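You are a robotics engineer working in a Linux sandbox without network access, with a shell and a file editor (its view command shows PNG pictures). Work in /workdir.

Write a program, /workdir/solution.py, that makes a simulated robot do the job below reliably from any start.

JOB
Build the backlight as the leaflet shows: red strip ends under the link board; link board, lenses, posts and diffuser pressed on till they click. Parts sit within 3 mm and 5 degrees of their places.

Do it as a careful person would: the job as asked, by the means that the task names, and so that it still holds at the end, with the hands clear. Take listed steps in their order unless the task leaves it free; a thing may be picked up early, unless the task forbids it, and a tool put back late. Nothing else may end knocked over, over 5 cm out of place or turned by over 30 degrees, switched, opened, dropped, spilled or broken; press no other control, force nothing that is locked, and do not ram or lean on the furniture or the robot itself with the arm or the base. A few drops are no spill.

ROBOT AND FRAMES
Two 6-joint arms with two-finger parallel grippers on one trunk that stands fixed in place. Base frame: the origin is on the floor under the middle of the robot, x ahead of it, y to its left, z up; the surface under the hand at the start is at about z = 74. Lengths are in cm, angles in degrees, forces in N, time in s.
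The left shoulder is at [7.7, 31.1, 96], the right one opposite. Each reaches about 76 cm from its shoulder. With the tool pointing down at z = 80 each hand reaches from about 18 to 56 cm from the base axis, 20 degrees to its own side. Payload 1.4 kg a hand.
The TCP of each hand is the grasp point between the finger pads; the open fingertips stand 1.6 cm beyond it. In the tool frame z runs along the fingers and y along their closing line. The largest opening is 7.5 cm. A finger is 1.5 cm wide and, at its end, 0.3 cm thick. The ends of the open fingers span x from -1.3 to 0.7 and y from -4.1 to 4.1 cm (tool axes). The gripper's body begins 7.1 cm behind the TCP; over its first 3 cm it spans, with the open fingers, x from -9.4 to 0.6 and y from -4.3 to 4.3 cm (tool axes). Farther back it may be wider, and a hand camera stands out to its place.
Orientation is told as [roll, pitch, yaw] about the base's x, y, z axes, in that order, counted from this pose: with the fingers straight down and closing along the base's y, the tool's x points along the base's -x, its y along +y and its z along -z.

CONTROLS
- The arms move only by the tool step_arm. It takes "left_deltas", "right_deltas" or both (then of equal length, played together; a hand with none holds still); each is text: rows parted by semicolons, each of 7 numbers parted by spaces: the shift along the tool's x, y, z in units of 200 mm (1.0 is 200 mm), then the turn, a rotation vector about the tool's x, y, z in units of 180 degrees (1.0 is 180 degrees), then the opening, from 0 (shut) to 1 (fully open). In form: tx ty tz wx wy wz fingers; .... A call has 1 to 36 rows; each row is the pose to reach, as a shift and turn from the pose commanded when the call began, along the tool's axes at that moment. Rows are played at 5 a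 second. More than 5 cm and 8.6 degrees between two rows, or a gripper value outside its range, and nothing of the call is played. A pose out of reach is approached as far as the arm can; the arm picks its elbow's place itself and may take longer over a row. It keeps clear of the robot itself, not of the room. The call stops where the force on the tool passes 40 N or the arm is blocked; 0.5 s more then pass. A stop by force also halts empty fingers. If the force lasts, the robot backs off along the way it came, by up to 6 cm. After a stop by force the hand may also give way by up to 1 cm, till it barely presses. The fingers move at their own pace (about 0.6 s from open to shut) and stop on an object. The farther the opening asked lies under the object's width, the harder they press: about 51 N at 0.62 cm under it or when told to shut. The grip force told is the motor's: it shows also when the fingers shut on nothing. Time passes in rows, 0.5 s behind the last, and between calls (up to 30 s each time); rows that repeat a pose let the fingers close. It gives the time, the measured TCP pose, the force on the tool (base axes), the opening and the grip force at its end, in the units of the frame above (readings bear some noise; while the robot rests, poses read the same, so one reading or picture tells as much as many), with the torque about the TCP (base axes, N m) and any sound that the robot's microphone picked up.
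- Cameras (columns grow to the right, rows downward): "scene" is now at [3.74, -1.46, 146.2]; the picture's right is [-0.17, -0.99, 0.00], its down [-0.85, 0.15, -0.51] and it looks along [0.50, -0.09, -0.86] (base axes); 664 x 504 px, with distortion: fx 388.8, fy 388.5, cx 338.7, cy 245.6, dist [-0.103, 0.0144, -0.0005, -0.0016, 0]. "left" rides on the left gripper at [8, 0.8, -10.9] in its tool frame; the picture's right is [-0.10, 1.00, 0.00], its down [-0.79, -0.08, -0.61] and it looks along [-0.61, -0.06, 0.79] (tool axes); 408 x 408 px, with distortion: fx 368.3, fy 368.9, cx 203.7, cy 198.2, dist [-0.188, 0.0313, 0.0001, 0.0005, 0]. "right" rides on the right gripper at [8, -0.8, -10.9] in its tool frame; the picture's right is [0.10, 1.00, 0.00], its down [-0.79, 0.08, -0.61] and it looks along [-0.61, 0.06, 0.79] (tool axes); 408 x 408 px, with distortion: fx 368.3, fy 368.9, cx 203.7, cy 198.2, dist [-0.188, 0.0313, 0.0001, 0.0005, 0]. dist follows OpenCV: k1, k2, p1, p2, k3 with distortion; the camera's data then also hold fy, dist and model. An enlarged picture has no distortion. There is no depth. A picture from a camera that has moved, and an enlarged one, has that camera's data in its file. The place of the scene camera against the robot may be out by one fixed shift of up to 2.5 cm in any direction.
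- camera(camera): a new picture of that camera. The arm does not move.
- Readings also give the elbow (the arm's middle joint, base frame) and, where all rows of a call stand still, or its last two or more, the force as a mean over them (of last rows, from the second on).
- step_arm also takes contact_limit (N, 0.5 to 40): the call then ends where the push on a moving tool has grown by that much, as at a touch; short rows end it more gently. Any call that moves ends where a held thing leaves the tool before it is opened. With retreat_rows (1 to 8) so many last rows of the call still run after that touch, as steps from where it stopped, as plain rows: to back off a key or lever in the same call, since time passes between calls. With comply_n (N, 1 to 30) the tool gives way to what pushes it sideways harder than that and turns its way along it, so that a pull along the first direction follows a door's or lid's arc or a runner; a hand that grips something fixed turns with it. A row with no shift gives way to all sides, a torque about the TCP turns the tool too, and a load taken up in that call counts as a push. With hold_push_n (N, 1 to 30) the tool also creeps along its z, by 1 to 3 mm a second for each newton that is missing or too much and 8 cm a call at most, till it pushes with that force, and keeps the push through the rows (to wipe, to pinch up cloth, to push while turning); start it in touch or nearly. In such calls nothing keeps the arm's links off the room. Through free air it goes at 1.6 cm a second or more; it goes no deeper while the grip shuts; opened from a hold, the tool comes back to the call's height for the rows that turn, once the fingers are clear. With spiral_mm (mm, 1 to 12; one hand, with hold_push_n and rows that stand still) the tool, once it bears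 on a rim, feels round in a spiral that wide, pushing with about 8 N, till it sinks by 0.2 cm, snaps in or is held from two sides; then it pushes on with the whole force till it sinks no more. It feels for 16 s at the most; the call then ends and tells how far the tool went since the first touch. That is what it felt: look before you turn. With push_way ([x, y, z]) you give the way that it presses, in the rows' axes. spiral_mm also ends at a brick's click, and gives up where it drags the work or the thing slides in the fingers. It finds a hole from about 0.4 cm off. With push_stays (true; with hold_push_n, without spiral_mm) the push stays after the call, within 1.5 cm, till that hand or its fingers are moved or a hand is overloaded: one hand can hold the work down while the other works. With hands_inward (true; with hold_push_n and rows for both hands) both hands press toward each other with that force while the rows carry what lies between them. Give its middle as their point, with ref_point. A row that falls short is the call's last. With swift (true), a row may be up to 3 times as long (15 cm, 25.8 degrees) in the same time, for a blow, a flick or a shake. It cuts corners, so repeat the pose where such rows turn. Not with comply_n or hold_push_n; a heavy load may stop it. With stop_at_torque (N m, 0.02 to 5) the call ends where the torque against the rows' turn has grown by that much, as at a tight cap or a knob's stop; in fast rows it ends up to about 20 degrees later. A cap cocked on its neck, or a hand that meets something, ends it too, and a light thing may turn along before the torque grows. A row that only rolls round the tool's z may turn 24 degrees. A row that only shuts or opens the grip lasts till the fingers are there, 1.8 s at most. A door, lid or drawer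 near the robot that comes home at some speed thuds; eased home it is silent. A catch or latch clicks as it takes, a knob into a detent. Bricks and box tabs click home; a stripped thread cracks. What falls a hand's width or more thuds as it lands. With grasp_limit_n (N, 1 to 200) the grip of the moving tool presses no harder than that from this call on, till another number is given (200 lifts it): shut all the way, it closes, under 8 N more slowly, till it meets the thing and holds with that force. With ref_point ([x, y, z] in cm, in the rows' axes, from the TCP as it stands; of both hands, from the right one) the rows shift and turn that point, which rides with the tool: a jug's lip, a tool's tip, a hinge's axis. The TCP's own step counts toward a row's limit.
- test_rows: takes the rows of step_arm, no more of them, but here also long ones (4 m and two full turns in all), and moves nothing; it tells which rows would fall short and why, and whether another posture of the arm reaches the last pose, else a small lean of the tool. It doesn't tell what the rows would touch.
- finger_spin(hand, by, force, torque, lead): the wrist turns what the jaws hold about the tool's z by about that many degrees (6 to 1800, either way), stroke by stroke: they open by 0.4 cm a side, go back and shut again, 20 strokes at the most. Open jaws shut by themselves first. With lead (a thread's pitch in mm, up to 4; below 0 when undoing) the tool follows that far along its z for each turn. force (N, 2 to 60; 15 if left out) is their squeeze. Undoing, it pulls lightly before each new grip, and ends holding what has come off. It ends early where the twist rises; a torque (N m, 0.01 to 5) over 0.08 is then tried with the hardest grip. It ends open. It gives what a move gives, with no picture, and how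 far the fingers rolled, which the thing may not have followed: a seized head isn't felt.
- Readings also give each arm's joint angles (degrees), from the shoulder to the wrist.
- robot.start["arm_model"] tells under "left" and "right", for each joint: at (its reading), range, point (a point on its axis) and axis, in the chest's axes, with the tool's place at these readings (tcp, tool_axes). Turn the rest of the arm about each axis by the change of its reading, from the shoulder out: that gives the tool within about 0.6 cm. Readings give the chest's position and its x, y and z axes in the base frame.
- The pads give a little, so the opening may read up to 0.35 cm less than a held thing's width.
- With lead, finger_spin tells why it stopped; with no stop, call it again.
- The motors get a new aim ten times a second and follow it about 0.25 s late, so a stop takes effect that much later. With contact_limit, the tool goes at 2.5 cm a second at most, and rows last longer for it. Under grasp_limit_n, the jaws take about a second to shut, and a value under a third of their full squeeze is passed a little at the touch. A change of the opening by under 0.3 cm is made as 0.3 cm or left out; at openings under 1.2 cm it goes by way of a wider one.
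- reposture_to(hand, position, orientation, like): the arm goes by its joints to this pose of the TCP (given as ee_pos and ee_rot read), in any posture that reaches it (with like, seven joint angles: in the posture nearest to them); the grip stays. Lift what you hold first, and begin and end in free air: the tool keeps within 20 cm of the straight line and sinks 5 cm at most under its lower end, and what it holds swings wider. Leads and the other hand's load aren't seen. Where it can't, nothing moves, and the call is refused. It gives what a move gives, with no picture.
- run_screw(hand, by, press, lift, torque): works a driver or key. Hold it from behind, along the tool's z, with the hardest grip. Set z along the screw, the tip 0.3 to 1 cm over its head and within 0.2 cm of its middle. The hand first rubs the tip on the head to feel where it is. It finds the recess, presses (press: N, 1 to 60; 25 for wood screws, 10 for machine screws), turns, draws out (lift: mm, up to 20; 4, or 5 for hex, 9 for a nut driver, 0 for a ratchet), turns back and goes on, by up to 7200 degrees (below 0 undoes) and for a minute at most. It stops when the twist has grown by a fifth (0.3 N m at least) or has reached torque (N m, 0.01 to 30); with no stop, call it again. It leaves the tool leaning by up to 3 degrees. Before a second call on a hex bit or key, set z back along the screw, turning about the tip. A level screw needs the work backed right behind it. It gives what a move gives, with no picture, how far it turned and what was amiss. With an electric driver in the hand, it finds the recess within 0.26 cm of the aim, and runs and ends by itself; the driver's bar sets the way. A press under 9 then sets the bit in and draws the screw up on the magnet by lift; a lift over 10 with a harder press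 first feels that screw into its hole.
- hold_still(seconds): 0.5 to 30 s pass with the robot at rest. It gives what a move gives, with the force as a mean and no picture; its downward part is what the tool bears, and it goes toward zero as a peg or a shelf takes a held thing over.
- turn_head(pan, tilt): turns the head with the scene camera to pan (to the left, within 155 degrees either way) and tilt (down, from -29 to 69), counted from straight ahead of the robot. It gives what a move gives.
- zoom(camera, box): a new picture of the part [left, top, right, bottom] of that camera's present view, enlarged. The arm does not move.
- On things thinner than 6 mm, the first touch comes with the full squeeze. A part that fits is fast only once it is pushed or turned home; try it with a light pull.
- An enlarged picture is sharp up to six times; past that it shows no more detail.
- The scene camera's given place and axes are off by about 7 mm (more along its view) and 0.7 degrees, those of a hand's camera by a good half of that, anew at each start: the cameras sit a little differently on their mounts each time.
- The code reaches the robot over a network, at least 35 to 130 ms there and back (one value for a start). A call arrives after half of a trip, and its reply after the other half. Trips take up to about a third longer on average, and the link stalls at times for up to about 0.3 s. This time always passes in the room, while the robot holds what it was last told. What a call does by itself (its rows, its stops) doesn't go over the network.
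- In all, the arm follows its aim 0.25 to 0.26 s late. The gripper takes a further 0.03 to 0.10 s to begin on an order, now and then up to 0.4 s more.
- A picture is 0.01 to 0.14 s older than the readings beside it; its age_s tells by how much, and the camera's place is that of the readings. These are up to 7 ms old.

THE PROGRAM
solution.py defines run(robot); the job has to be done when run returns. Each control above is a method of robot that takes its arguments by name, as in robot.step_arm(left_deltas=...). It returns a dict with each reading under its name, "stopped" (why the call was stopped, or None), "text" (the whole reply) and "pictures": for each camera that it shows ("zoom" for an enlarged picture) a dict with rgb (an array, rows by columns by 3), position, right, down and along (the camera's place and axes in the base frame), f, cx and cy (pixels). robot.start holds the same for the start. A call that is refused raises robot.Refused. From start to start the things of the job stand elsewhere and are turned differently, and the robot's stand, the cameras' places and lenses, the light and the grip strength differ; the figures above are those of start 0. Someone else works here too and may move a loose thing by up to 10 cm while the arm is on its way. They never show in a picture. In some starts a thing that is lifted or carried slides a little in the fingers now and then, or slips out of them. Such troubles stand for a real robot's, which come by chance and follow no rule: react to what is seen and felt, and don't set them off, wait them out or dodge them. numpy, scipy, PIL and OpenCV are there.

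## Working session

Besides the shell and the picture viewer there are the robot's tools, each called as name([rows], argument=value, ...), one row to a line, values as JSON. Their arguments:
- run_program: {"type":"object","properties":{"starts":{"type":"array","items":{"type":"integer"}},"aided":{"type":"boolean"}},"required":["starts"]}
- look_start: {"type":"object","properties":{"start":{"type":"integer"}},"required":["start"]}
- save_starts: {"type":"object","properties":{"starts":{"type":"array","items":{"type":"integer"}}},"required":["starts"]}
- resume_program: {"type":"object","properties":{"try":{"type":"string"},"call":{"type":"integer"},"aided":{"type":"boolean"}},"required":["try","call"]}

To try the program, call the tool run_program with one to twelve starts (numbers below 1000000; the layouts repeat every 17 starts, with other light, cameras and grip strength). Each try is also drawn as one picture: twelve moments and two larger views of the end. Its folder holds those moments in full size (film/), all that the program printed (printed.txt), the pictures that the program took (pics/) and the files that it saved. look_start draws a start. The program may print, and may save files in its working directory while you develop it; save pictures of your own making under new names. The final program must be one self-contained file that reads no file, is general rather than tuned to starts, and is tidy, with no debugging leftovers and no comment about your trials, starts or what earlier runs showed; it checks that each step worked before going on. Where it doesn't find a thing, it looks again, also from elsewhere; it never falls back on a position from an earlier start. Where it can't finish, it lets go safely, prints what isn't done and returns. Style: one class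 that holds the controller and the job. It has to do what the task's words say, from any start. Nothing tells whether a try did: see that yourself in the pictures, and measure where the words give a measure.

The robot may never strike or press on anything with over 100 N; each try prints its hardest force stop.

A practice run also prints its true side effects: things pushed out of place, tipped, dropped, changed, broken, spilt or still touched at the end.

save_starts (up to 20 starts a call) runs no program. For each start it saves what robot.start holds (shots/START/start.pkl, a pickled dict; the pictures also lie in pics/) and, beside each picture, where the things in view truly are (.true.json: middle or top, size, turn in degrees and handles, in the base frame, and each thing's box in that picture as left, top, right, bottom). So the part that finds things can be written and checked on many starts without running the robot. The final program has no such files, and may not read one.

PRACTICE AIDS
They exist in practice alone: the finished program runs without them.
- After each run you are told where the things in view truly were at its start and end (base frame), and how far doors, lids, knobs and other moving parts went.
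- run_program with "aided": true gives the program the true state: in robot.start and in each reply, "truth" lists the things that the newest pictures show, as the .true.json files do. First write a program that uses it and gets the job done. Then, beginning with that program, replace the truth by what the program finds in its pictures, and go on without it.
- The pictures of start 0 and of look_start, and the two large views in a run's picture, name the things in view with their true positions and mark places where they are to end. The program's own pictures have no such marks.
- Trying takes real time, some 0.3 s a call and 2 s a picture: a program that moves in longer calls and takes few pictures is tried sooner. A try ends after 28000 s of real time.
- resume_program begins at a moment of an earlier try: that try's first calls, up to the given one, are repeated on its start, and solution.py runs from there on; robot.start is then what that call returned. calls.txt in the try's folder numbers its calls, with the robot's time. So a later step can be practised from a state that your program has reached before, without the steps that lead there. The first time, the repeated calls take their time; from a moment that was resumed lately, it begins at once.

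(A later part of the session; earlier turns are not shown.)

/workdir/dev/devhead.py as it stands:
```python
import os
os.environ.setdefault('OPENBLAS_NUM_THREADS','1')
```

```bash
cd /workdir; cat src/p2_models.py
```

```text
# ---------------------------------------------------------------- the parts
# Every part has its origin under its middle. The pan's socket is at its -x
# end and its label on its -y side; a strip's red end is at its -x end.

TABLE = 74.0
PAN_FLOOR, PAN_TOP, RIB_TOP, SOCKET_TOP = 0.45, 3.2, 1.08, 1.81
RIB_Y, SOCKET_X, SOCKET_Y = 4.2, -10.8, 1.7
STRIP_PINS, POST_PINS, LEDS = (-8.5, 7.0), (-5.0, 1.8, 8.6), (-6.0, -0.8, 4.4, 9.6)
STRIP_TOP, MAT_TOP = 0.18, 0.6
COVER_SPOTS = [(0, 0, 3.55), (0, 8.3, 4.45), (0, -8.3, 4.45), (13.3, 0, 4.45), (-13.3, 0, 4.45)]
PLATE_FRONT, PLATE_SIDE, PLATE_UNDERSIDE, PLATE_TOP = 16.8, 43.5, 80.1, 86.0    # the arms stand on this plate
LEEWAY = 0.6    # between the plate and a hand in free air
FINGER_TIP = 1.6
PAD = np.array([(0.66, FINGER_TIP), (-0.5, FINGER_TIP), (-2.43, -0.8), (0.68, -0.8)])


def frame_sides(length, width, thickness):
    for side in (1, -1):
        yield span(0, length / 2), (side * (width / 2 - thickness), side * width / 2)
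        yield (side * (length / 2 - thickness), side * length / 2), span(0, width / 2)


def hole(x, y, z, radius, shade):
    return cone(x, y, span(z, 0.001), (radius, radius), shade, shortest=0.05)


def pan_shape():
    solids = [box(span(0, 13.4), span(0, 8.4), (0, PAN_FLOOR)),
              box(span(SOCKET_X, 0.77), span(0, 2.46), (PAN_FLOOR, SOCKET_TOP), DARK)]
    for sides, rim in zip(frame_sides(26.9, 16.91, 0.275), frame_sides(26.9, 16.91, 0.2)):
        wall = box(*sides, (PAN_FLOOR, PAN_TOP - 0.01), DARK, shortest=5, step=0.7)
        wall.edges = wall.edges[(abs(wall.edges[:, :3]) < (13.4, 8.4, 1)).all(axis=1)]
        solids += [wall, box(*rim, (PAN_TOP - 0.01, PAN_TOP), LIGHT, shortest=5, step=0.7)]
    for side in (1, -1):
        solids.append(box((-11.6, 11.2), span(side * RIB_Y, 0.55), (PAN_FLOOR, RIB_TOP)))
        solids += peg(SOCKET_X, side * SOCKET_Y, (SOCKET_TOP, 2.13, 2.32), (0.25, 0.09), YELLOW)
        for x in STRIP_PINS:
            solids += peg(x, side * RIB_Y, (RIB_TOP, 1.44, 1.58), (0.197, 0.093), YELLOW)
    for x in POST_PINS:
        solids += peg(x, 0, (PAN_FLOOR, 0.84, 1.05), (0.276, 0.115), DARK)
    return shape(solids)


def strip_shape():
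    return shape([box((-11.52, 11.46), span(0, 0.892), (0, STRIP_TOP), LIGHT, shortest=1, step=0.45),
                  box((-11.49, -10.135), span(0, 0.782), (STRIP_TOP, 0.66), RED)]
                 + [hole(x, 0, STRIP_TOP, 0.285, DARK) for x in STRIP_PINS]
                 + [piece for x in LEDS for piece in peg(x, 0, (STRIP_TOP, 0.295, 0.465), (0.284, 0.156), YELLOW)])


def board_shape():
    return shape([box(span(0, 0.795), span(0, 5.1), (0, 0.32), GREEN, shortest=1)]
                 + [box(span(0, 0.788), span(y, 0.88), (0.32, 1.07), BEIGE, creases=0.3) for y in (-4.19, 0, 4.19)]
                 + [hole(0, y, 0.32, 0.31, tuple(-part for part in GREEN)) for y in (-SOCKET_Y, SOCKET_Y)])


def lens_shape():
    return shape([cone(0, 0, (0, 0.82), (0.9, 0.9), ANY, creases=1.0, sides=32),
                  cone(0, 0, (0.82, 1.05), (0.87, 0.5), sides=12)])


def post_shape():
    tip = cone(0, 0, (1.2, 2.7), (0.45, 0.15), ANY, step=0.15)
    tip.edges = tip.edges[tip.edges[:, 2] > 1.21]
    return shape([cone(0, 0, (0, 1.2), (0.655, 0.655), ANY, creases=1.0, sides=24, step=0.15), tip])


def diffuser_shape():
    return shape([box(span(0, 12.74), span(0, 7.74), (1.09, 1.1), LIGHT, step=0.7),
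                  box(span(0, 13), span(0, 8), (0.9, 1.09))]
                 + [box(xs, ys, (0, 2), DARK, shortest=5, step=0.7) for xs, ys in frame_sides(27.8, 17.8, 1.16)])


def finger_shape(side):
    """One finger, with the origin on the tool's z axis when it is shut."""
    def ring(z, back, thickness, front=0.67):
        return [(front, 0, z), (front, side * thickness, z), (back, side * 0.6 * thickness, z), (back, 0, z)]
    end = solid(ring(-0.8, -2.43, 0.68), ring(FINGER_TIP, -0.5, 0.27), DARK, step=0.12)
    end.edges = end.edges[end.edges[:, 2] > -0.7]
    return shape([end, solid(ring(-7.5, -8, 3.7, 0.75), ring(-0.7, -2.5, 0.75, 0.75))])


RACK = [(span(-9.6, 0.6), span(0, 5)), (span(9.6, 0.6), span(0, 5)), (span(0, 9), span(0, 0.4))]
SHAPES = {"pan": pan_shape(), "strip": strip_shape(), "board": board_shape(), "lens": lens_shape(),
          "post": post_shape(), "diffuser": diffuser_shape(),
          "mat": shape([box(span(0, 12.5), span(0, 7.5), (0, MAT_TOP), BLACK, shortest=5, step=0.7)]),
          "rack": shape([box(*bar, (0, top), YELLOW, shortest=1.3, step=0.45)
                         for bar, top in zip(RACK, (1.2, 1.2, 0.4))])}
COUNT = {"pan": 1, "diffuser": 1, "mat": 1, "rack": 1, "strip": 2, "board": 1, "lens": 8, "post": 3}
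# The larger things as seen from above: at what height, and which colours fill which rectangles.
PATTERNS = {"pan": (2, [("light", [(span(0, 13.2), span(0, 8.2))])]),
            "diffuser": (1.3, [("white", [(span(0, 12.6), span(0, 7.6))])]),
            "mat": (0.6, [("dark", [(span(0, 12.5), span(0, 7.5))])]),
            "rack": (0.9, [("wood", RACK)]),
            "strip": (0.2, [("white", [((-10, 11.5), span(0, 0.8))]), ("red", [(span(-10.75, 0.6), span(0, 0.7))])]),
            "board": (0.3, [("green", [(span(0, 0.7), span(y, 1.1)) for y in (-2.1, 2.1)])])}
FINGERS = {side: finger_shape(side) for side in (1, -1)}
PALM = shape([box((-9.4, 1.2), span(0, 12), (-10, -6.3))])
GRIPPER = shape([box((-10, 1.2), span(0, 6.4), (-25, -6.6)), box((1, 10), span(0, 3), (-14, -9))])
LIMBS = [shape([box(span(0, 5.5), span(0, 5.5), (-5, length + 5))]) for length in (UPPER_ARM, norm(FOREARM), WRIST)]
PAN_MOUTH = shape([box(span(0, 13.5), span(0, 8.5), (PAN_TOP - 0.01, PAN_TOP))])
SHEET = shape([box(span(0, 12.1), span(0, 7.1), (1.09, 1.1))])    # of the diffuser, less the shade of its frame
PLATE = shape([box((-17, PLATE_FRONT), span(0, PLATE_SIDE), (PLATE_UNDERSIDE, PLATE_TOP))])


def right_way_up(picture, camera, where):
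    """Whether a lens shows its dark hole just when its pose says so."""
    face = carry(where, 0.5 * Z) + 0.45 * Z
    rings = face + np.array([0.2, 0.65])[:, None, None] * turns(15)[:, :3, 0]
    inner, outer = np.median(sample(picture.smooth, project(picture, carry(inverse(camera), rings)))[..., 1], axis=1)
    return abs(where[2, 2]) < 0.8 or (inner < 0.86 * outer) == (where[2, 2] < 0)


def right_way_round(picture, camera, where):
    """Whether a strip shows neither white at its red end nor red elsewhere."""
    points = np.array([[(x, y, 0.66 if x < -10 else STRIP_TOP) for y in (-0.4, 0.4)]
                       for x in (-10.8, *np.arange(-8, 11, 0.6))])
    pixels = project(picture, carry(inverse(camera) @ where, points))
    red, green, _ = np.moveaxis(sample(picture.rgb, pixels) * inside(picture, pixels)[..., None], -1, 0)
    return not (green[0] > np.maximum(0.8 * red[0], 170)).all() and (red[1:] > 2 * green[1:] + 20).sum() < 2


def seats():
    """The leaflet's steps: each part's kind, its place in the pan's frame, and the seat of the part that bears it."""
    def seat(kind, place, bearer=None):
        return Record(kind=kind, local=pose(place), bearer=bearer, thing=None)
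    strips = [seat("strip", (0, side * RIB_Y, RIB_TOP)) for side in (1, -1)]
    lenses = [seat("lens", carry(strip.local, (x, 0, STRIP_TOP)), strip) for strip in strips for x in LEDS]
    posts = [seat("post", (x, 0, PAN_FLOOR)) for x in POST_PINS]
    return [*strips, seat("board", (SOCKET_X, 0, SOCKET_TOP)), *lenses, *posts, seat("diffuser", (0, 0, PAN_TOP - 0.9))]


@functools.lru_cache(maxsize=None)
def turns(step):
    return np.array([pose(axes=spin(degrees * Z)) for degrees in range(0, 360, step)])


SYMMETRY = {"strip": turns(360), "board": turns(180), "diffuser": turns(180), "lens": turns(15), "post": turns(15)}
ROUND = {"lens": (0.9, 0.82, 1.05), "post": (0.65, 1.2, 2.7)}    # radius, height of the cylinder, whole height
# From what tilt a part that is let go falls safely upright, onto its side, or upside down.
SAFE_TILT = {"strip": (45, 0, 0), "board": (42, 15, 0), "diffuser": (5, 0, 0),
             "lens": (36, 14, 14), "post": (24, 13, 0)}
# How high over its seat a part begins to be guided, how high it stays till it is pressed, and how hard that may take.
ENTRY = {"strip": 0.5, "board": 0.5, "lens": 0.28, "post": 0.55, "diffuser": 0.75}
UNPRESSED = {"strip": 0.08, "board": 0.18, "lens": 0.16, "post": 0.16, "diffuser": 0.2}
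PUSH = {"strip": 5, "board": 34, "lens": 18, "post": 30, "diffuser": 5}


# ---------------------------------------------------------------- heights

CELL, MAP_CORNER, MAP_SIZE = 0.2, np.array([0.0, -90.0]), np.array([480, 900])


def cell_of(points):
    return np.clip(np.rint((points[..., :2] - MAP_CORNER) / CELL).astype(int), 0, MAP_SIZE - 1)


def height_at(heights, points):
    cells = cell_of(points)
    return heights[cells[..., 0], cells[..., 1]]


def stamp(heights, body, where, margin=0.1):
    """Raises a map of heights to the top of a shape."""
    for piece in body.solids:
        corners = carry(where, piece.corners)
        low, high = cell_of(corners.min(axis=0) - margin), cell_of(corners.max(axis=0) + margin) + 1
        normals = piece.normals @ where[:3, :3].T
        spots = MAP_CORNER + CELL * np.moveaxis(np.mgrid[low[0]:high[0], low[1]:high[1]], 0, -1)
        room = piece.offsets + normals @ where[:3, 3] + margin * norm(normals[:, :2]) - spots @ normals[:, :2].T
        rise = np.where(abs(normals[:, 2]) < 1e-6, 1e-6, normals[:, 2])
        top = np.minimum((room / rise)[..., rise > 0].min(axis=-1), corners[:, 2].max())
        patch = heights[low[0]:high[0], low[1]:high[1]]
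        patch[:] = np.where(top >= (room / rise)[..., rise < 0].max(axis=-1), np.maximum(patch, top), patch)
    return heights


def clearance(heights, tools, points):
    """How far points that ride with each tool pose stay above the heights."""
    spots = carry_each(tools, points)
    return (spots[..., 2] - height_at(heights, spots)).min(axis=-1)


def beds(kind, places, heights):
    """How high a part would lie at each place, lengthwise along its x; infinite where it would not lie safely."""
    width, length = np.sort(abs(SHAPES[kind].corners[:, :2]).max(axis=0)) + 1.4
    xs = np.arange(-length, length, CELL if kind == "strip" else 0.6)
    under = np.array([height_at(heights, carry_each(places, xs[:, None] * X + y * Y))
                      for y in np.linspace(-width, width, int(2 * width) + 1)])
    level = under.max(axis=(0, 2))
    borne = under > level[:, None] - 0.08
    if kind == "strip":    # it may bridge two edges
        safe = np.all([borne[..., abs(xs - end) < 3].any(axis=2) for end in (-7.3, 7.3)], axis=(0, 1))
    else:
        safe = borne.all(axis=(0, 2)) & (abs(abs(level - TABLE - MAT_TOP / 2) - MAT_TOP / 2) < 0.1)
    return np.where(safe & (level < TABLE + PAN_TOP + 0.2), level, np.inf)


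def settle(body, where, heights, balance=0):
    """Lowers a shape onto the heights and lets it tip; its weight acts at its middle, or that far along its x."""
    for _ in range(3):
        middle = carry(where, body.middle)
        points = carry(where, body.points) - middle
        needs = height_at(heights, middle + points) - points[:, 2]
        level, *slope = linprog((1, *(balance * where[:2, 0])), -np.c_[np.ones(len(points)), points[:, :2]], -needs,
                                bounds=[(None, None), (-0.3, 0.3), (-0.3, 0.3)]).x
        axes = swing(Z, np.array([-slope[0], -slope[1], 1])) @ where[:3, :3]
        where = pose((*middle[:2], level) - axes @ body.middle, axes)
        if norm(slope) < 0.15:
            break
    return where


# ---------------------------------------------------------------- grasps

@functools.lru_cache(maxsize=None)
def finger_points(opening, closed=None):
    """Points round both fingers, with room to spare that grows away from their tips."""
    points = []
    for step, back in enumerate(np.arange(0, 8.8, 0.3)):
        spare, whole_ring = 0.1 * back, step < 3 or step % 4 == 0
        outer = opening / 2 + np.interp(back, (0, 2.4, 8.7), (0.35, 0.85, 3.0)) + spare
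        points += [(x, side * y, FINGER_TIP - back) for side in (1, -1)
                   for x in np.linspace(0.67 + spare, -0.5 - 0.8 * back - spare, 2 + 2 * whole_ring)
                   for y in np.linspace((closed or opening) / 2 + 0.15, outer, 2 + whole_ring)]
    return np.array(points)


def face_points(xs, ys, z):
    """Points on a rectangle; along its rim they lie so close that no thin wall gets between them."""
    columns, rows = (enumerate(np.linspace(a, b, int((b - a) / 0.45) + 2)) for a, b in (xs, ys))
    return [(x, y, z) for (i, x), (j, y) in itertools.product(columns, rows)
            if x in xs or y in ys or i % 4 == j % 4 == 0]


BODY_POINTS = np.array([*face_points((-10, 1.2), (-5, 5), -6.6), *face_points((2, 9.8), (-2.8, 2.8), -9.2),
                        *itertools.product((2, 6, 9.8), np.linspace(-2.8, 2.8, 5), (-12.8,)),
                        *itertools.product((-10, -4, 1.2), (-6.4, 0, 6.4), (-10, -13, -16, -19, -22))])
HEEL = np.linspace((-10.3, -5, -5.9), (-10.3, 5, -5.9), 24)    # the body's lowest edge when it leans back, with room
SIGHT_LINE = np.linspace((0.7, 0, 1), (8, 0, -10.9), 45)    # from the fingertips to the hand's camera


def hand_points(opening, closed=None):
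    return np.vstack([finger_points(opening, closed), BODY_POINTS])


def overreach(tools, points, margin=0.0):
    """How far ahead each tool pose must move for the points that ride with it to clear the plate and the shoulders."""
    x, y, z = np.moveaxis(carry_each(tools, points), -1, 0)
    rear = points[:, 2] < -9    # these lie well outside the camera and the wrist
    spare, headroom = np.where(rear, -0.2, 0.9), np.where(rear, -1.5, 1.2)
    plate = (abs(y) < PLATE_SIDE + 1) & (z > PLATE_UNDERSIDE) & (z < PLATE_TOP + headroom)
    shoulders = 6 + np.sqrt(np.maximum((7.2 + spare) ** 2 - (abs(y) - 30) ** 2, 0))
    return np.maximum(np.where(plate, PLATE_FRONT + spare, shoulders * (z < 100)) + margin - x, 0).max(axis=-1)


def skirting(tools, points, margin=LEEWAY):
    """A row of tool poses, moved ahead round the plate; the ends no farther than they must."""
    shifts, wide = overreach(tools, points, LEEWAY), overreach(tools, points, margin)
    shifts[1:-1] = np.max([wide[:-2], wide[1:-1], wide[2:]], axis=0)
    return shifted(tools, shifts[:, None] * X)


def cramp(hand, tool, force):
    """A cost for pressing down in a pose, high where the soft arm must aim into the plate, past a limit or far off."""
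    joints = solve_joints(hand, tool)
    bent = bends(hand, joints, force)
    aims = joints + np.outer((0.5, 1), bent)
    short = overreach(np.array([forward(hand, aim) for aim in aims]), hand_points(2.5)).max()
    return min(20 * short, 12 + 3 * short) + 3 * max(-joint_margin(aims).min(), 0) + 2 * max(abs(bent).max() - 13, 0)


def leaning_pad(lean):
    """A tool that closes along y and leans about it, with the lowest part of its pads at the origin."""
    axes = spin(-lean * Y) @ DOWN
    mix = np.stack(np.meshgrid(np.linspace(0, 1, 41), np.linspace(0, 1, 41)), -1).reshape(-1, 2, 1)
    flat = ((PAD[0] + mix[:, 0] * (PAD[1] - PAD[0])) * (1 - mix[:, 1])
            + (PAD[3] + mix[:, 0] * (PAD[2] - PAD[3])) * mix[:, 1])
    spots = np.insert(flat, 1, 0, axis=1) @ axes.T
    lowest = spots[:, 2].min()
    return pose((-np.average(spots[:, 0], weights=np.maximum(lowest + 0.5 - spots[:, 2], 0)), 0, -lowest), axes)


LEANING_PADS = np.array([leaning_pad(lean) for lean in range(-48, 79, 6)])


def handles(kind, where, walled):
    """Where a part can be pinched, in its own frame; beside a wall also off its middle and askew.

    Each handle is the point for the lowest part of the pads, the closing line, the way
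    up, the width, how far above the point the pads may stay, and a cost.
    """
    up = where[2, :3]
    if kind in ROUND:
        radius, height, whole = ROUND[kind]
        level = unit(np.cross(up, Z) + 1e-6 * X)
        if abs(up[2]) > 0.7:
            point, up = (0.17 * Z, Z) if up[2] > 0 else ((height + 0.05) * Z, -Z)
            return [(point, spin(degrees * Z) @ level, up, 2 * radius, 0.22, 0) for degrees in range(0, 180, 15)]
        side = np.cross(Z, level)
        awkward = itertools.product((0, -0.35, 0.35), (0, -12, 12)) if walled else [(0, 0)]
        return [(height / 2 * Z - (radius - 0.17) * up, level, up, 2 * radius, 0.18, 0),
                *((whole / 2 * Z - (radius - 0.17) * side + off * level, spin(skew * side) @ Z, side, whole, 0.1,
                   5 + 12 * abs(off) + abs(skew) / 3) for off, skew in awkward)]
    if kind == "strip":
        return ([((x, 0, -0.37), Y, Z, 1.8, 0.4, (x / 4) ** 2) for x in np.arange(-7.5, 8, 1.5)]
                + [((-10.76, y, 0.27), X, Z, 1.28, 0.06, 8 + 4 * abs(y)) for y in (0, -0.35, 0.35)])
    if kind == "board":
        side = X * np.sign(up[0] + 1e-6)
        return [handle for y in (0, -4.18, 4.18) for handle in
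                [((0, y, 0.15), X, Z, 1.6, 0.25, abs(y)), ((0, y, 0.55) - 0.6 * side, Z, side, 1.1, 0.25, 2 + abs(y))]
                + [((x, y, 0.4), Y, Z, 1.72, 0.12, 3 + abs(y) + 4 * abs(x)) for x in (0, -0.35, 0.35)]]
    return ([((x, y, 1.25), Y, Z, 1.16, 0.2, abs(x) / 3) for x in (0, -4, 4, -8, 8) for y in (-8.32, 8.32)]
            + [((x, y, 1.25), X, Z, 1.16, 0.2, 2 + abs(y) / 3) for y in (0, -4, 4) for x in (-13.32, 13.32)])


def grasps(kind, where, heights):
    """All tool poses that can pinch a part among the heights round it."""
    found, all_heights = [], stamp(heights.copy(), SHAPES[kind], where)
    middle = carry(where, SHAPES[kind].middle)
    walled = height_at(heights, middle + 1.8 * turns(15)[:, :3, 0]).max() > middle[2] + 0.4
    for point, line, up, width, slack, cost in handles(kind, where, walled):
        slant = abs(where[2, :3] @ line)
        if slant > 0.3:
            continue
        tools = np.concatenate([where @ pose(point, np.array([np.cross(way, up), way, up]).T) @ LEANING_PADS
                                for way in (line, -line)])
        tools = tools[(tools[:, 2, 2] < -0.6) & (clearance(all_heights, tools, BODY_POINTS) > 0.3)]
        for extra, aside, squeeze in ((1.4, 0, 0), (0.8, 0, 1), (0.45, 0, 3), (0.6, 0.3, 6), (0.6, -0.3, 6)):
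            moved = shifted(tools, aside * where[:3, :3] @ np.cross(line, up))
            rises = np.maximum(0.02 - clearance(heights, moved, finger_points(width + extra, width)), 0)
            fits = rises <= slack
            found += [Record(hold=inverse(where) @ shifted(tool, rise * Z), width=width, opening=width + extra,
                             cost=cost + squeeze + 3 * rise + 6 * slant, thin=rise > 0.25)
                      for tool, rise in zip(moved[fits], rises[fits])]
            tools = tools[~fits]
    return found


def poises(kind, hold, opening):
    """Ways to set a held part down at the origin, lengthwise along x: the tool's pose, the pose at rest, a cost."""
    body, found = SHAPES[kind], []
    for lean in range(-36, 49, 6):
        leaning = pose(axes=spin(-lean * Y) @ DOWN) @ inverse(hold)
        up = leaning[2, :3]
        stable = [Z, unit(up * (1, kind in ROUND, 0) + 1e-6 * X), -Z]
        for flips, (way, limit) in enumerate(zip(stable, SAFE_TILT[kind])):
            part = pose(axes=spin(np.clip(90 - angle(leaning[:3, :3] @ way, Y), -12, 12) * X)) @ leaning
            tilt = angle(part[2, :3], way)
            if tilt >= limit:
                continue
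            corners = carry(part, body.corners)
            foot = corners[corners[:, 2].argmin()]
            rest = pose(foot, swing(part[:3, :3] @ way, Z)) @ pose(-foot) @ part
            lowest = min(foot[2], carry(part @ hold, hand_points(opening))[:, 2].min() - 0.03)
            rest[2, 3] += lowest - carry(rest, body.corners)[:, 2].min()
            middle = carry(rest, body.middle)
            fall = carry(part, body.middle)[2] - middle[2]
            if fall < 0.75:
                lengthwise = heading(rest[:3, int(kind == "board")])
                origin = pose(axes=spin(-lengthwise * Z)) @ pose((-middle[0], -middle[1], -lowest))
                found.append(Record(tool=origin @ part @ hold, rest=origin @ rest, flips=flips,
                                    cost=16 * flips + 3 * (tilt / limit) ** 2 + 6 * max(fall, 0)))
    return sorted(found, key=lambda poise: poise.cost)


def strain(hand, joints, tools):
    """A cost for each posture: infinite out of reach, high near a joint's limit or at a steep lean."""
    margin = joint_margin(joints)
    cost = (np.degrees(np.arccos(np.clip(-tools[..., 2, 2], -1, 1))) / 22) ** 2 + (joints[..., 5] / 90) ** 2
    cost += 12 / np.maximum(margin + 1, 0.1) + (np.maximum(joints[..., 0] - 50, 0) / 12) ** 2
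    cost += (np.maximum(58 - joints[..., 2], 0) / 18) ** 2    # a stretched arm is hard to set finely
    cost += (np.maximum(joints[..., 2] - 148, 0) / 3) ** 2    # a folded one comes near itself
    return np.where((margin > 1.5) & (joints[..., 0] < 75) & (SIDE[hand] * tools[..., 1, 3] < 24), cost, np.inf)
```

```bash
cd /workdir; cat src/p1_geom.py
```

```text
"""Builds the backlight of the leaflet with two soft arms and three cameras.

Lengths are in cm, angles in degrees, forces in N; a pose is a 4 x 4 matrix.
"""
import functools
import itertools
import re
from types import SimpleNamespace as Record

import cv2
import numpy as np
from scipy.optimize import linprog
from scipy.spatial.transform import Rotation

cv2.setNumThreads(1)

# ---------------------------------------------------------------- geometry

X, Y, Z = np.eye(3)
DOWN = np.diag([-1.0, 1.0, -1.0])


def spin(vector):
    """Rotation matrix of a rotation vector in degrees."""
    return cv2.Rodrigues(np.radians(np.asarray(vector, float)))[0]


def spin_of(matrix):
    return Rotation.from_matrix(matrix[:3, :3]).as_rotvec(degrees=True)


def pose(place=(0, 0, 0), axes=np.eye(3)):
    matrix = np.eye(4)
    matrix[:3, :3], matrix[:3, 3] = axes, place
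    return matrix


def inverse(matrix):
    return pose(-matrix[:3, 3] @ matrix[:3, :3], matrix[:3, :3].T)


def carry(matrix, points):
    return np.asarray(points, float) @ matrix[:3, :3].T + matrix[:3, 3]


def carry_each(matrices, points):
    return points @ np.swapaxes(matrices[..., :3, :3], -1, -2) + matrices[..., None, :3, 3]


def nudged(matrix, twist):
    """The pose shifted, and turned about its own origin, along its parent's axes."""
    return pose(matrix[:3, 3] + twist[:3], spin(twist[3:]) @ matrix[:3, :3])


def twist_to(goal, start):
    return np.r_[goal[:3, 3] - start[:3, 3], spin_of(goal @ inverse(start))]


def shifted(matrices, shifts):
    moved = np.array(matrices)
    moved[..., :3, 3] += shifts
    return moved


def norm(vectors):
    return np.linalg.norm(vectors, axis=-1)


def unit(vectors):
    return vectors / (norm(vectors)[..., None] + 1e-12)


def angle(a, b):
    return np.degrees(np.arccos(np.clip(unit(a) @ unit(b), -1, 1)))


def heading(vector):
    return np.degrees(np.arctan2(vector[1], vector[0]))


def swing(a, b):
    """The smallest rotation that takes direction a to direction b."""
    return spin(unit(np.cross(a, b) + 1e-9 * X) * angle(a, b))


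def twist_columns(axes, origin, point):
    """Shift of a point and turn, for one degree about each of the axes (rows)."""
    return np.hstack([np.radians(np.cross(axes, point - origin)), axes]).T


# ---------------------------------------------------------------- the arms

SIDE = {"left": -1, "right": 1}
JOINT_LOW = np.array([-148, -88, 17, -88, 2, -118.0])
JOINT_HIGH = np.array([173, 118, 175, 88, 178, 118.0])
STIFFNESS = np.array([1.3, 1.25, 1.5, 0.2, 0.2, 0.2])      # N m per degree
TRAIL = np.array([[0.16, 0.95, 0.33, 0.35, 0.37, 0.33], [0.18, 0.73, 0.3, 0.28, 0.37, 0.3]])    # of a joint, either way
UPPER_ARM, FOREARM, WRIST, HAND = 26.4, np.array([24.5, 0, 6]), 7.4, np.array([-4.4, 0, -16.63])


def shoulder(hand):
    return np.array([6.0, -30.0 * SIDE[hand], 96.0])


def linkage(hand, joints):
    """A point on each joint's axis, the axes, and the tool's pose."""
    side = SIDE[hand]
    base = spin(side * joints[0] * Z)
    upper = base @ spin(joints[1] * Y)
    fore = upper @ spin((joints[2] - 90) * Y)
    wrist = fore @ spin((joints[3] - 90) * Y)
    tool = wrist @ spin(side * (90 - joints[4]) * X) @ spin(-side * joints[5] * Z)
    points = np.cumsum([shoulder(hand), 2 * base[:, 0], UPPER_ARM * upper[:, 2], fore @ FOREARM,
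                        -WRIST * wrist[:, 2], np.zeros(3)], axis=0)
    axes = np.array([side * Z, base[:, 1], base[:, 1], base[:, 1], -side * wrist[:, 0], -side * tool[:, 2]])
    return points, axes, pose(points[-1] + tool @ HAND, tool @ DOWN)


def forward(hand, joints):
    return linkage(hand, joints)[2]


def solve_joints(hand, tools):
    """Joint angles for one tool pose or many; out of reach the elbow comes out under its limit."""
    side = SIDE[hand]
    axes = tools[..., :3, :3] @ DOWN
    x, y, z = np.moveaxis(tools[..., :3, 3] - axes @ HAND - shoulder(hand), -1, 0)
    azimuth = np.arctan2(y, x)
    cos, sin = np.cos(azimuth)[..., None], np.sin(azimuth)[..., None]
    ahead = cos * axes[..., 0, :] + sin * axes[..., 1, :]
    across = cos * axes[..., 1, :] - sin * axes[..., 0, :]
    pitch = np.arctan2(ahead[..., 2], axes[..., 2, 2])
    lean = -np.arcsin(np.clip(across[..., 2], -1, 1))
    roll = np.arctan2(across[..., 0], across[..., 1])
    out, up = np.hypot(x, y) - 2 + WRIST * np.sin(pitch), z + WRIST * np.cos(pitch)
    fore = norm(FOREARM)
    bend = np.arccos(np.clip((out ** 2 + up ** 2 - UPPER_ARM ** 2 - fore ** 2) / (2 * UPPER_ARM * fore), -1, 1))
    second = np.arctan2(out, up) - np.arctan2(fore * np.sin(bend), UPPER_ARM + fore * np.cos(bend))
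    third = bend + np.arctan2(FOREARM[2], FOREARM[0])
    return np.degrees(np.stack([side * azimuth, second, third, pitch + np.pi - second - third,
                                np.pi / 2 - side * lean, -side * roll], axis=-1))


def joint_margin(joints):
    return np.minimum(joints - JOINT_LOW, JOINT_HIGH - joints).min(axis=-1)


def weight_torques(hand, joints):
    """Rough torque of the arm's own weight about each joint, in N m."""
    points, axes, tool = linkage(hand, joints)
    middles = [*(points[1:4] + points[2:5]) / 2, tool[:3, 3] - 11 * tool[:3, 2]]
    torques = np.zeros(6)
    for middle, mass, joints_above in zip(middles, (1.5, 1.0, 0.4, 0.8), (2, 3, 4, 6)):
        arms = np.cross(middle - points[:joints_above], -Z)
        torques[:joints_above] += 0.0981 * mass * (arms * axes[:joints_above]).sum(axis=1)
    return torques


def bends(hand, joints, force):
    """How far the soft joints must aim past their places for the fingertips to press down with a force."""
    points, axes, tool = linkage(hand, joints)
    angles = -force * np.degrees(twist_columns(axes, points, carry(tool, 1.3 * Z))[2]) / 100 / STIFFNESS
    return angles + np.clip(angles, -TRAIL[0], TRAIL[1])


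# ---------------------------------------------------------------- shapes

# How the logarithm of red, green and blue grows outward across a solid's outline.
ANY, DARK, BLACK, LIGHT = (0, 0, 0), (0.58, 0.58, 0.58), (-0.1, 0.4, 0.9), (-0.9, -0.4, 0)
YELLOW, RED, GREEN, BEIGE = (-0.5, -0.3, 0.8), (-0.8, 0.5, 0.3), (0.6, -1.0, 0.35), (-0.8, 0, 0.6)


def solid(lower, upper, shade=None, creases=0.0, shortest=0.0, step=0.3):
    """A convex body between two rings of corners, with sample points on its edges.

    Without a shade it only hides what lies behind it. Creases is how much its inner edges count.
    """
    lower, upper = np.array(lower, float), np.array(upper, float)
    count = len(lower)
    middle = (lower.mean(axis=0) + upper.mean(axis=0)) / 2
    next_lower, next_upper = np.roll(lower, -1, axis=0), np.roll(upper, -1, axis=0)
    normals = unit(np.vstack([np.cross(next_upper - lower, upper - next_lower)]
                             + [np.cross(ring[1] - ring[0], ring[2] - ring[1]) for ring in (lower, upper)]))
    anchors = np.vstack([lower, lower[0], upper[0]])
    normals *= np.sign(((anchors - middle) * normals).sum(axis=1))[:, None]
    rows = []
    for i in range(count if shade else 0):
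        for a, b, face, sharp in ((lower[i], next_lower[i], count, creases),
                                  (upper[i], next_upper[i], count + 1, creases),
                                  (lower[i], upper[i], (i - 1) % count, creases * (count == 4))):
            length = norm(b - a)
            pieces = int(length / step + 0.987) if length > shortest else 0
            for k in range(pieces):
                rows.append([*(a + (b - a) * (k + 0.5) / pieces), *((b - a) / length),
                             *normals[i], *normals[face], *shade, sharp])
    corners = np.vstack([lower, upper])
    return Record(edges=np.array(rows).reshape(-1, 16), normals=normals, offsets=(corners @ normals.T).max(axis=0),
                  corners=corners, middle=middle, radius=norm(corners - middle).max())


def box(xs, ys, zs, *style, **options):
    rings = [[(xs[i], ys[j], z) for i, j in ((0, 0), (1, 0), (1, 1), (0, 1))] for z in zs]
    return solid(*rings, *style, **options)


def cone(x, y, zs, radii, *style, sides=14, **options):
    turns = np.arange(sides) * 2 * np.pi / sides
    rings = [np.c_[x + r * np.cos(turns), y + r * np.sin(turns), np.full(sides, z)] for z, r in zip(zs, radii)]
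    return solid(*rings, *style, **options)


def peg(x, y, zs, radii, shade):
    """A cylinder with a tapering tip."""
    stem, tip = cone(x, y, zs[:2], radii[:1] * 2, shade), cone(x, y, zs[1:], radii, shade)
    tip.edges = tip.edges[tip.edges[:, 2] > zs[1] + 0.01]
    return [stem, tip]


def span(middle, half):
    return middle - half, middle + half


def shape(solids):
    """Solids taken together: their edges and corners, points all over them, their middle and their reach."""
    edges, corners = np.vstack([s.edges for s in solids]), np.vstack([s.corners for s in solids])
    points = np.vstack([corners, edges[:, :3], edges[::3, :3] * (0.5, 0.5, 1)])
    return Record(solids=solids, edges=edges, corners=corners, points=points, middle=corners.mean(axis=0),
                  radius=norm(corners).max())


def hidden_by(body, eye, points):
    """Which points the solids of a shape hide from the eye (all in the shape's frame)."""
    sights = eye - points
    lengths = norm(sights)
    sights = sights / lengths[:, None]
    hidden = np.zeros(len(points), bool)
    for piece in body.solids:
        near = np.flatnonzero(norm(np.cross(piece.middle - points, sights)) < piece.radius)
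        if not len(near):
            continue
        room = piece.offsets - 0.012 - points[near] @ piece.normals.T
        rate = sights[near] @ piece.normals.T
        rate[abs(rate) < 1e-9] = 1e-9
        enter = np.where(rate < 0, room / rate, 0).max(axis=1)
        leave = np.where(rate > 0, room / rate, lengths[near, None]).min(axis=1)
        hidden[near] |= leave > np.maximum(enter, 0)
    return hidden


# ---------------------------------------------------------------- pictures

BLOOM = 0.2    # pixels by which a bright area spreads into a dark one


def prepare(picture):
    """A picture with its lens data, and the logarithm of its colours for finding edges."""
    axes = np.array([picture["right"], picture["down"], picture["along"]], float).T
    u, _, v = np.linalg.svd(axes)
    rgb = np.asarray(picture["rgb"], np.float32)
    smooth = cv2.GaussianBlur(rgb, (0, 0), 0.6) + 40
    seen = np.pad(np.ones(np.array(rgb.shape[:2]) - 8, bool), 4)
    return Record(rgb=rgb, smooth=smooth, tone=np.log(smooth), seen=seen, told=pose(picture["position"], u @ v),
                  focal=np.array([picture["f"], picture.get("fy", picture["f"])]),
                  centre=np.array([picture["cx"], picture["cy"]]), size=np.array(rgb.shape[1::-1]),
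                  dist=np.array(picture.get("dist", np.zeros(5)), float))


def project(picture, points):
    """Pixels of points given in the camera's frame."""
    limit = 1.2 if picture.dist.any() else 8
    flat = np.clip(points[..., :2] / np.maximum(points[..., 2:], 0.1), -limit, limit)
    x, y = flat[..., 0], flat[..., 1]
    k1, k2, p1, p2, _ = picture.dist
    r2 = x * x + y * y
    gain = 1 + k1 * r2 + k2 * r2 * r2
    bent = np.stack([x * gain + 2 * p1 * x * y + p2 * (r2 + 2 * x * x),
                     y * gain + p1 * (r2 + 2 * y * y) + 2 * p2 * x * y], axis=-1)
    return bent * picture.focal + picture.centre


def inside(picture, pixels):
    columns, rows = np.moveaxis(np.clip(pixels, 0, picture.size - 1).astype(int), -1, 0)
    return picture.seen[rows, columns]


def paint(mask, picture, body, where, swell=0):
    """Marks the pixels that a shape covers; where is its pose in the camera's frame."""
    for piece in body.solids:
        corners = carry(where, piece.corners)
        hull = cv2.convexHull(np.rint(project(picture, corners)).astype(np.int32))
        if corners[:, 2].max() > 0:
            cv2.fillConvexPoly(mask, hull, 1)
            cv2.polylines(mask, [hull], True, 1, 2 * int(swell) + 1)
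    return mask


def disc(diameter):
    return cv2.getStructuringElement(cv2.MORPH_ELLIPSE, (int(diameter) | 1,) * 2)


def sample(image, pixels):
    return cv2.remap(image, pixels.astype(np.float32), None, cv2.INTER_LINEAR, borderMode=cv2.BORDER_REPLICATE)


def outline(picture, camera, body, where, screens):
    """The visible edge points of a shape: pixels, outward normals, shades, and their motion per twist."""
    eye = carry(inverse(where), camera[:3, 3])
    edges = body.edges
    sight = unit(eye - edges[:, :3])
    first, second = (sight * edges[:, 6:9]).sum(axis=1), (sight * edges[:, 9:12]).sum(axis=1)
    rim = (first > 0) != (second > 0)
    index = np.flatnonzero(rim | ((np.minimum(first, second) > 0.2) & (edges[:, 15] > 0)))
    view = inverse(camera)
    index = index[inside(picture, project(picture, carry(view @ where, edges[index, :3])))]
    for screen, place in [(body, where), *screens]:
        back = inverse(place)
        index = index[~hidden_by(screen, carry(back, camera[:3, 3]), carry(back @ where, edges[index, :3]))]
    edges, rim = edges[index], rim[index]
    points = carry(where, edges[:, :3])
    pixels = project(picture, carry(view, points))
    slope = np.stack([project(picture, carry(view, points + 0.01 * axis)) - pixels for axis in (X, Y, Z)], -1) * 100
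    tangent = unit(np.einsum("nij,nj->ni", slope, edges[:, 3:6] @ where[:3, :3].T))
    normal = tangent[:, ::-1] * (1, -1)
    outward = np.einsum("nij,nj->ni", slope, (edges[:, 6:9] + edges[:, 9:12]) @ where[:3, :3].T)
    normal *= np.where((normal * outward).sum(axis=1) < 0, -1, 1)[:, None]
    turning = np.radians(np.cross((points - where[:3, 3])[:, None], slope))
    return Record(pixels=pixels, normal=normal, shade=edges[:, 12:15] * rim[:, None],
                  weight=np.maximum(rim, edges[:, 15]), motion=np.concatenate([slope, turning], axis=2))


def rough_match(picture, line, spread):
    """Best twist on a lattice over the likely ones, and the spread that the lattice leaves."""
    pick = np.unique(np.linspace(0, len(line.pixels) - 1, 140).astype(int))
    pixels, normal, shade, motion = line.pixels[pick], line.normal[pick], line.shade[pick], line.motion[pick]
    root = np.linalg.cholesky(spread + 1e-10 * np.eye(6))
    power, ways = np.linalg.eigh(root.T @ np.einsum("nij,nik->jk", motion, motion) @ root / len(pick))
    reach, ways = np.sqrt(np.maximum(power, 1e-9)), root @ ways
    step = 1.5
    while np.prod(2 * (3 * reach / step + 0.3).astype(int) + 1.0) > 14000:
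        step *= 1.15
    counts = (3 * reach / step + 0.3).astype(int)
    marks = [np.arange(-n, n + 1) * step / r for n, r in zip(counts, reach)]
    lattice = np.stack(np.meshgrid(*marks), -1).reshape(-1, 6)
    lattice = lattice[norm(lattice) < 3.3]
    twists = lattice @ ways.T
    spots = np.float32(pixels) + np.float32(twists @ motion.reshape(-1, 6).T).reshape(len(twists), -1, 2)
    cell = max(1.0, 0.6 * step)
    low = np.clip(spots.min(axis=(0, 1)), 0, picture.size - 2) - cell
    cells = ((np.clip(spots.max(axis=(0, 1)), 1, picture.size) - low) / cell).astype(int) + 3
    cell, cells = (cell, cells) if cells.prod() < 20000 else (2 * cell, cells // 2 + 2)
    grid = low + cell * np.stack(np.meshgrid(np.arange(cells[0]), np.arange(cells[1])), -1)
    (left, top), (right, bottom) = np.maximum(low - 2 * step, 0).astype(int), (grid[-1, -1] + 2 * step).astype(int)
    smooth = sample(cv2.GaussianBlur(picture.tone[top:bottom, left:right], (0, 0), 0.5 * step), grid - (left, top))
    down, right = (g.reshape(-1, 3) * max(step, 2.5) / cell for g in np.gradient(smooth, axis=(0, 1)))
    nx, ny = normal.astype(np.float32).T[:, :, None]
    signed = np.hstack([shade * nx, shade * ny]).astype(np.float32) @ np.hstack([right, down]).T
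    tensor = np.stack([right * right, 2 * right * down, down * down]).sum(axis=2)
    unsigned = np.sqrt(abs(np.hstack([nx * nx, nx * ny, ny * ny]) @ tensor))
    response = np.clip(np.where(shade.any(axis=1)[:, None], signed, unsigned), -0.05, None)
    response /= abs(response) + 0.15
    response[:, ~inside(picture, grid).ravel()] = 0.1
    at = np.clip((spots - low.astype(np.float32)) / cell + 0.5, 0, cells - 1).astype(np.int32)
    score = response[np.arange(len(pick)), at[..., 1] * cells[0] + at[..., 0]].mean(axis=1)
    best = np.argmax(score - 0.004 * (lattice ** 2).sum(axis=1))
    return twists[best], (ways * np.minimum(1, 0.55 * step / reach) ** 2) @ ways.T, step


def edge_offsets(picture, line, width):
    """How far outward of each outline point its edge lies, how clear it is, and which side is the brighter."""
    steps = np.arange(-5, 5.1, 0.5)
    profile = sample(picture.smooth, line.pixels[:, None] + steps[:, None] * line.normal[:, None])
    profile /= profile.mean(axis=1, keepdims=True)
    change, steps = profile[:, 2:] - profile[:, :-2], steps[1:-1]
    response = np.where(line.shade.any(axis=1)[:, None], (change * line.shade[:, None]).sum(axis=2), norm(change))
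    before, middle, after = response[:, :-2], response[:, 1:-1], response[:, 2:]
    merit = np.where((middle >= before) & (middle > after), np.sqrt(np.maximum(middle, 0)), 0)
    merit *= np.exp(-0.5 * (steps[1:-1] / width) ** 2)
    at = np.arange(len(merit)), merit.argmax(axis=1)
    bend = np.minimum(before[at] + after[at] - 2 * middle[at], -1e-6)
    offsets = steps[1:-1][at[1]] + 0.5 * np.clip(0.5 * (before[at] - after[at]) / bend, -0.5, 0.5)
    inner, outer = (profile[at[0], np.clip(at[1] + 2 + side, 0, profile.shape[1] - 1)].mean(axis=1) for side in (-4, 4))
    polarity = np.tanh(3 * np.log(inner / outer))
    return offsets - BLOOM * polarity, np.clip((middle[at] - 0.012) / 0.04, 0, 1) * (merit[at] > 0), polarity


def match(picture, camera, body, where, spread, screens=()):
    """Lays a shape on the edges in a picture, starting from a pose with a given spread.

    Gives the twist to the best pose, the information that the picture holds
    about it, and the share of the outline that found an edge.
    """
    twist, left = np.zeros(6), spread
    for _ in range(4):
        line = outline(picture, camera, body, nudged(where, twist), screens)
        if len(line.pixels) < 8:
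            return None
        change, left, step = rough_match(picture, line, left)
        twist = twist + change
        if step < 1.6:
            break
    prior = np.linalg.inv(spread + 1e-10 * np.eye(6))
    for width in (2.5, 1.8, 1.3, 1.0):
        line = outline(picture, camera, body, nudged(where, twist), screens)
        if len(line.pixels) < 8:
            return None
        offsets, clear, polarity = edge_offsets(picture, line, width)
        # The seventh unknown is how much more than usual bright areas swell in this picture.
        rows = np.c_[np.einsum("ni,nij->nj", line.normal, line.motion), polarity]
        misses = offsets
        for _ in range(3):
            weights = clear / (1 + (misses / (0.5 * width)) ** 2) * min(2.0, 200 / len(rows))
            normal_matrix, pull = rows.T @ (rows * weights[:, None]), rows.T @ (weights * offsets)
            normal_matrix[6, 6] += 1 / 0.15 ** 2
            change = np.linalg.solve(normal_matrix + np.pad(prior, (0, 1)), pull - np.r_[prior @ twist, 0])
            misses = offsets - rows @ change
        twist = twist + change[:6]
    information = normal_matrix[:6, :6] - np.outer(normal_matrix[6, :6], normal_matrix[6, :6]) / normal_matrix[6, 6]
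    tolerance = np.clip(0.035 * picture.focal[0] / norm(where[:3, 3] - camera[:3, 3]), 1, 1.8)
    found = clear * (abs(misses) < tolerance) * (abs(offsets) < tolerance + 0.8)
    return Record(twist=twist, information=information, pull=(information + prior) @ twist, count=len(found),
                  share=np.average(found, weights=line.weight), surprise=twist @ prior @ twist, found=found, line=line)


def balanced(picture):
    """A picture's colours, scaled so that the blue table always looks the same."""
    red, green, blue = picture.rgb[::4, ::4].reshape(-1, 3).T
    table = (blue > 1.22 * green) & (green > 1.3 * red) & (blue > 70)
    if table.mean() < 0.04:
        return picture.rgb
    colour = np.median([red[table], green[table], blue[table]], axis=1)
    return picture.rgb * np.float32(110 / colour[1] * ((0.64, 1, 1.39) / (colour / colour[1])) ** 0.6)


def from_above(pictures, camera, low, high, cell):
    """Pictures of one camera, redrawn as if it looked straight down: a plan of the table between two corners."""
    axes = np.diag([1.0, -1.0, -1.0])
    size = np.ceil((np.array(high) - low) / cell).astype(int)
    columns, rows = np.meshgrid(np.arange(size[0]), np.arange(size[1]))
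    spots = np.dstack(np.broadcast_arrays(low[0] + cell * columns, high[1] - cell * rows, TABLE))
    rays, knots = carry(inverse(camera), spots[::4, ::4]), np.dstack([columns, rows]) / 4
    rgb, total = np.zeros((*size[::-1], 3), np.float32), np.zeros(size[::-1], np.float32)
    for picture in pictures:
        pixels = sample(project(picture, rays).astype(np.float32), knots)
        weight = np.clip(np.minimum(pixels, picture.size - 1 - pixels).min(axis=-1), 0, 30).astype(np.float32)
        weight[-4:] = weight[:, -4:] = 0
        rgb += sample(balanced(picture), pixels) * weight[..., None]
        total += weight
    x, y, z = camera[:3, 3]
    plan = prepare({"rgb": rgb / np.maximum(total, 1e-6)[..., None], "position": (x, y, z), "right": X, "down": -Y,
                    "along": -Z, "f": (z - TABLE) / cell, "cx": (x - low[0]) / cell, "cy": (high[1] - y) / cell})
    plan.turned, plan.cell = pose(axes=camera[:3, :3].T @ axes), cell
    plan.seen &= total > 5
    return plan


def colours(rgb):
    """Masks of the colours that tell the things apart, in a balanced picture."""
    red, green, blue = np.moveaxis(cv2.GaussianBlur(rgb, (0, 0), 0.8) + 1, -1, 0)
    warm, cool = red / green, blue / green
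    plain = (abs(warm - 0.95) < 0.2) & (abs(cool - 1.04) < 0.13)
    return {"blue": (cool > 1.24) & (warm < 0.8), "plain": plain, "light": (red > 70) & (cool < 1.19),
            "white": plain & (green > 180), "dark": (green > 8) & (green < 90) & (cool < 1.2) & (abs(warm - 1) < 0.25),
            "red": warm > 2, "green": (warm < 0.75) & (cool < 0.9), "wood": (warm > 1.04) & (warm < 1.5) & (cool < 0.8)}


def table_top(plan):
    """The pixels of a plan that show bare table, and those within the table's outline."""
    blue = cv2.morphologyEx(np.uint8(colours(plan.rgb)["blue"] & plan.seen), cv2.MORPH_OPEN, disc(9))
    rims = cv2.findContours(blue, cv2.RETR_EXTERNAL, cv2.CHAIN_APPROX_SIMPLE)[0]
    rims = [rim for rim in rims if cv2.contourArea(rim) * plan.cell ** 2 > 300]
    if not rims:
        raise RuntimeError("the table is not in view")
    return blue > 0, cv2.fillConvexPoly(np.zeros_like(blue), cv2.convexHull(np.vstack(rims)), 1) > 0


def pattern_peaks(masks, seen, cell, pattern, step, count):
    """Best places of a pattern of coloured rectangles in a plan that may show only part of it: score, pixel, yaw."""
    reach = max(np.hypot(max(map(abs, xs)), max(map(abs, ys))) for _, boxes in pattern for xs, ys in boxes) + 1.5
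    coarse = max(1, round(reach / 40 / cell))
    half = int(reach / cell / coarse)
    xs, ys = np.meshgrid(*[np.arange(-half, half + 1) * cell * coarse] * 2)
    *layers, seen = [cv2.blur(np.float32(mask), (coarse, coarse), anchor=(0, 0))[::coarse, ::coarse]
                     for mask in [masks[colour] for colour, _ in pattern] + [seen]]

    def mean(layer, weights):
        return cv2.filter2D(layer, -1, np.float32(weights / weights.sum()), borderType=cv2.BORDER_CONSTANT)

    best, yaws = np.zeros((2, *seen.shape))
    for yaw in np.arange(0, 360 if pattern[-1][0] == "red" else 180, step):
        along, across, _ = np.moveaxis(np.dstack([xs, -ys, 0 * xs]) @ spin(yaw * Z), -1, 0)
        score = 1
        for layer, (_, boxes) in zip(layers, pattern):
            out = np.min([np.maximum(np.maximum(a - along, along - b), np.maximum(c - across, across - d))
                          for (a, b), (c, d) in boxes], axis=0)
            core, ring = np.clip(0.5 - out / cell / coarse, 0, 1), (out > 0.5) & (out < 1.5)
            contrast = (mean(layer, core) - 0.8 * mean(layer, ring)) / np.maximum(0.15 + 0.85 * mean(seen, core), 0.5)
            score = score * np.maximum(contrast, 0) ** (1 / len(pattern))
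        yaws[score > best] = yaw
        best = np.maximum(best, score)
    for _ in range(count):
        _, score, _, spot = cv2.minMaxLoc(best)
        yield score, (np.array(spot) + 0.5) * coarse - 0.5, yaws[spot[::-1]]
        cv2.circle(best, spot, int(max(2.5, 0.3 * reach) / cell / coarse), 0, -1)
```

```bash
cd /workdir/dev; cat xres2.py; cat mk.sh; cat ed.py; ls; awk '$2>84 && $2<116' ../runs/038_start140/calls.txt; nproc
```

```text
Dev.prefill=13
_gb=Dev.get_bearings
def gb(s):
    for a in s.arms.values(): a.aim_known=False
    _gb(s)
Dev.get_bearings=gb
#!/bin/bash
cd /workdir; cat dev/devhead.py src/p[0-9]*.py dev/devlib.py "${@/#/dev/}" > solution.py; python3 -m py_compile solution.py
import sys
class Ed:
    def __init__(s,p): s.p='/workdir/src/'+[f for f in __import__('os').listdir('/workdir/src') if f.startswith(p)][0];s.s=open(s.p).read()
    def rep(s,a,b,n=1):
        assert s.s.count(a)==n,(s.s.count(a),a)
        s.s=s.s.replace(a,b);return s
    def between(s,a,b,new):
        i=s.s.index(a);j=s.s.index(b,i) if b else len(s.s);s.s=s.s[:i]+new+s.s[j:];return s
    def __enter__(s): return s
    def __exit__(s,t,*a):
        if t is None: open(s.p,'w').write(s.s)
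a1.py
a2.py
a3.py
a4.py
a5.py
a6.py
a7.py
a8.py
a9.py
aimlog.py
b1.py
b2.py
b3.py
c1.py
c2.py
c3.py
cond.sh
cv.py
d1.py
d2.py
d3.py
d4.py
d5.py
d6.py
d7.py
d8.py
d9.py
devhead.py
devlib.py
devlib_old.py
e1.py
e2.py
e3.py
e4.py
e5.py
e6.py
e7.py
e8.py
ed.py
final.py
fitpar.py
g1.py
g2.py
g3.py
g4.py
g5.py
g6.py
g7.py
g8.py
h1.py
h2.py
h3.py
h4.py
j1.py
j2.py
j3.py
k0.py
kin0.py
land.py
lg.sh
lib0.py
lib1.py
m1.py
m2.py
m3.py
m4.py
mk.sh
mock.py
mockall.sh
models.py
mont.py
n1.py
n2.py
n3.py
off.py
par.json
pl1.py
pl2.py
pl3.py
pl4.py
pv.py
q1.py
q10.py
q2.py
q3.py
q4.py
q5.py
q6.py
q7.py
q8.py
q9.py
r1.py
r2.py
rp.py
sh1.py
sh2.py
sh3.py
sl1.py
solution_034.py
solution_038.py
src_018
src_026
src_027
src_029
src_032
src_033
src_034
src_035
src_038
story.py
t1.py
t2.py
t3.py
t4.py
t5.py
t6.py
top.py
u1.py
u2.py
u3.py
u4.py
u5.py
u6.py
u7.py
u8.py
u9.py
unused.py
v0.py
w1.py
w2.py
w3.py
w4.py
w5.py
w6.py
x1.py
xplate.py
xpre.py
xprobe.py
xres.py
xres2.py
xres3.py
z1.py
z2.py
z3.py
z4.py
z5.py
z6.py
z7.py
z8.py
37 84.9 s step_arm
38 86.7 s step_arm
39 86.7 s camera
40 89.2 s step_arm
41 90.6 s step_arm
42 92.2 s step_arm
43 92.9 s reposture_to
44 95.9 s step_arm
45 95.9 s zoom
46 96.0 s zoom
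47 96.1 s zoom
48 96.1 s zoom
49 96.2 s zoom
50 96.2 s zoom
51 113.4 s step_arm
52 113.5 s camera
53 115.2 s step_arm
54 115.3 s zoom
2
```

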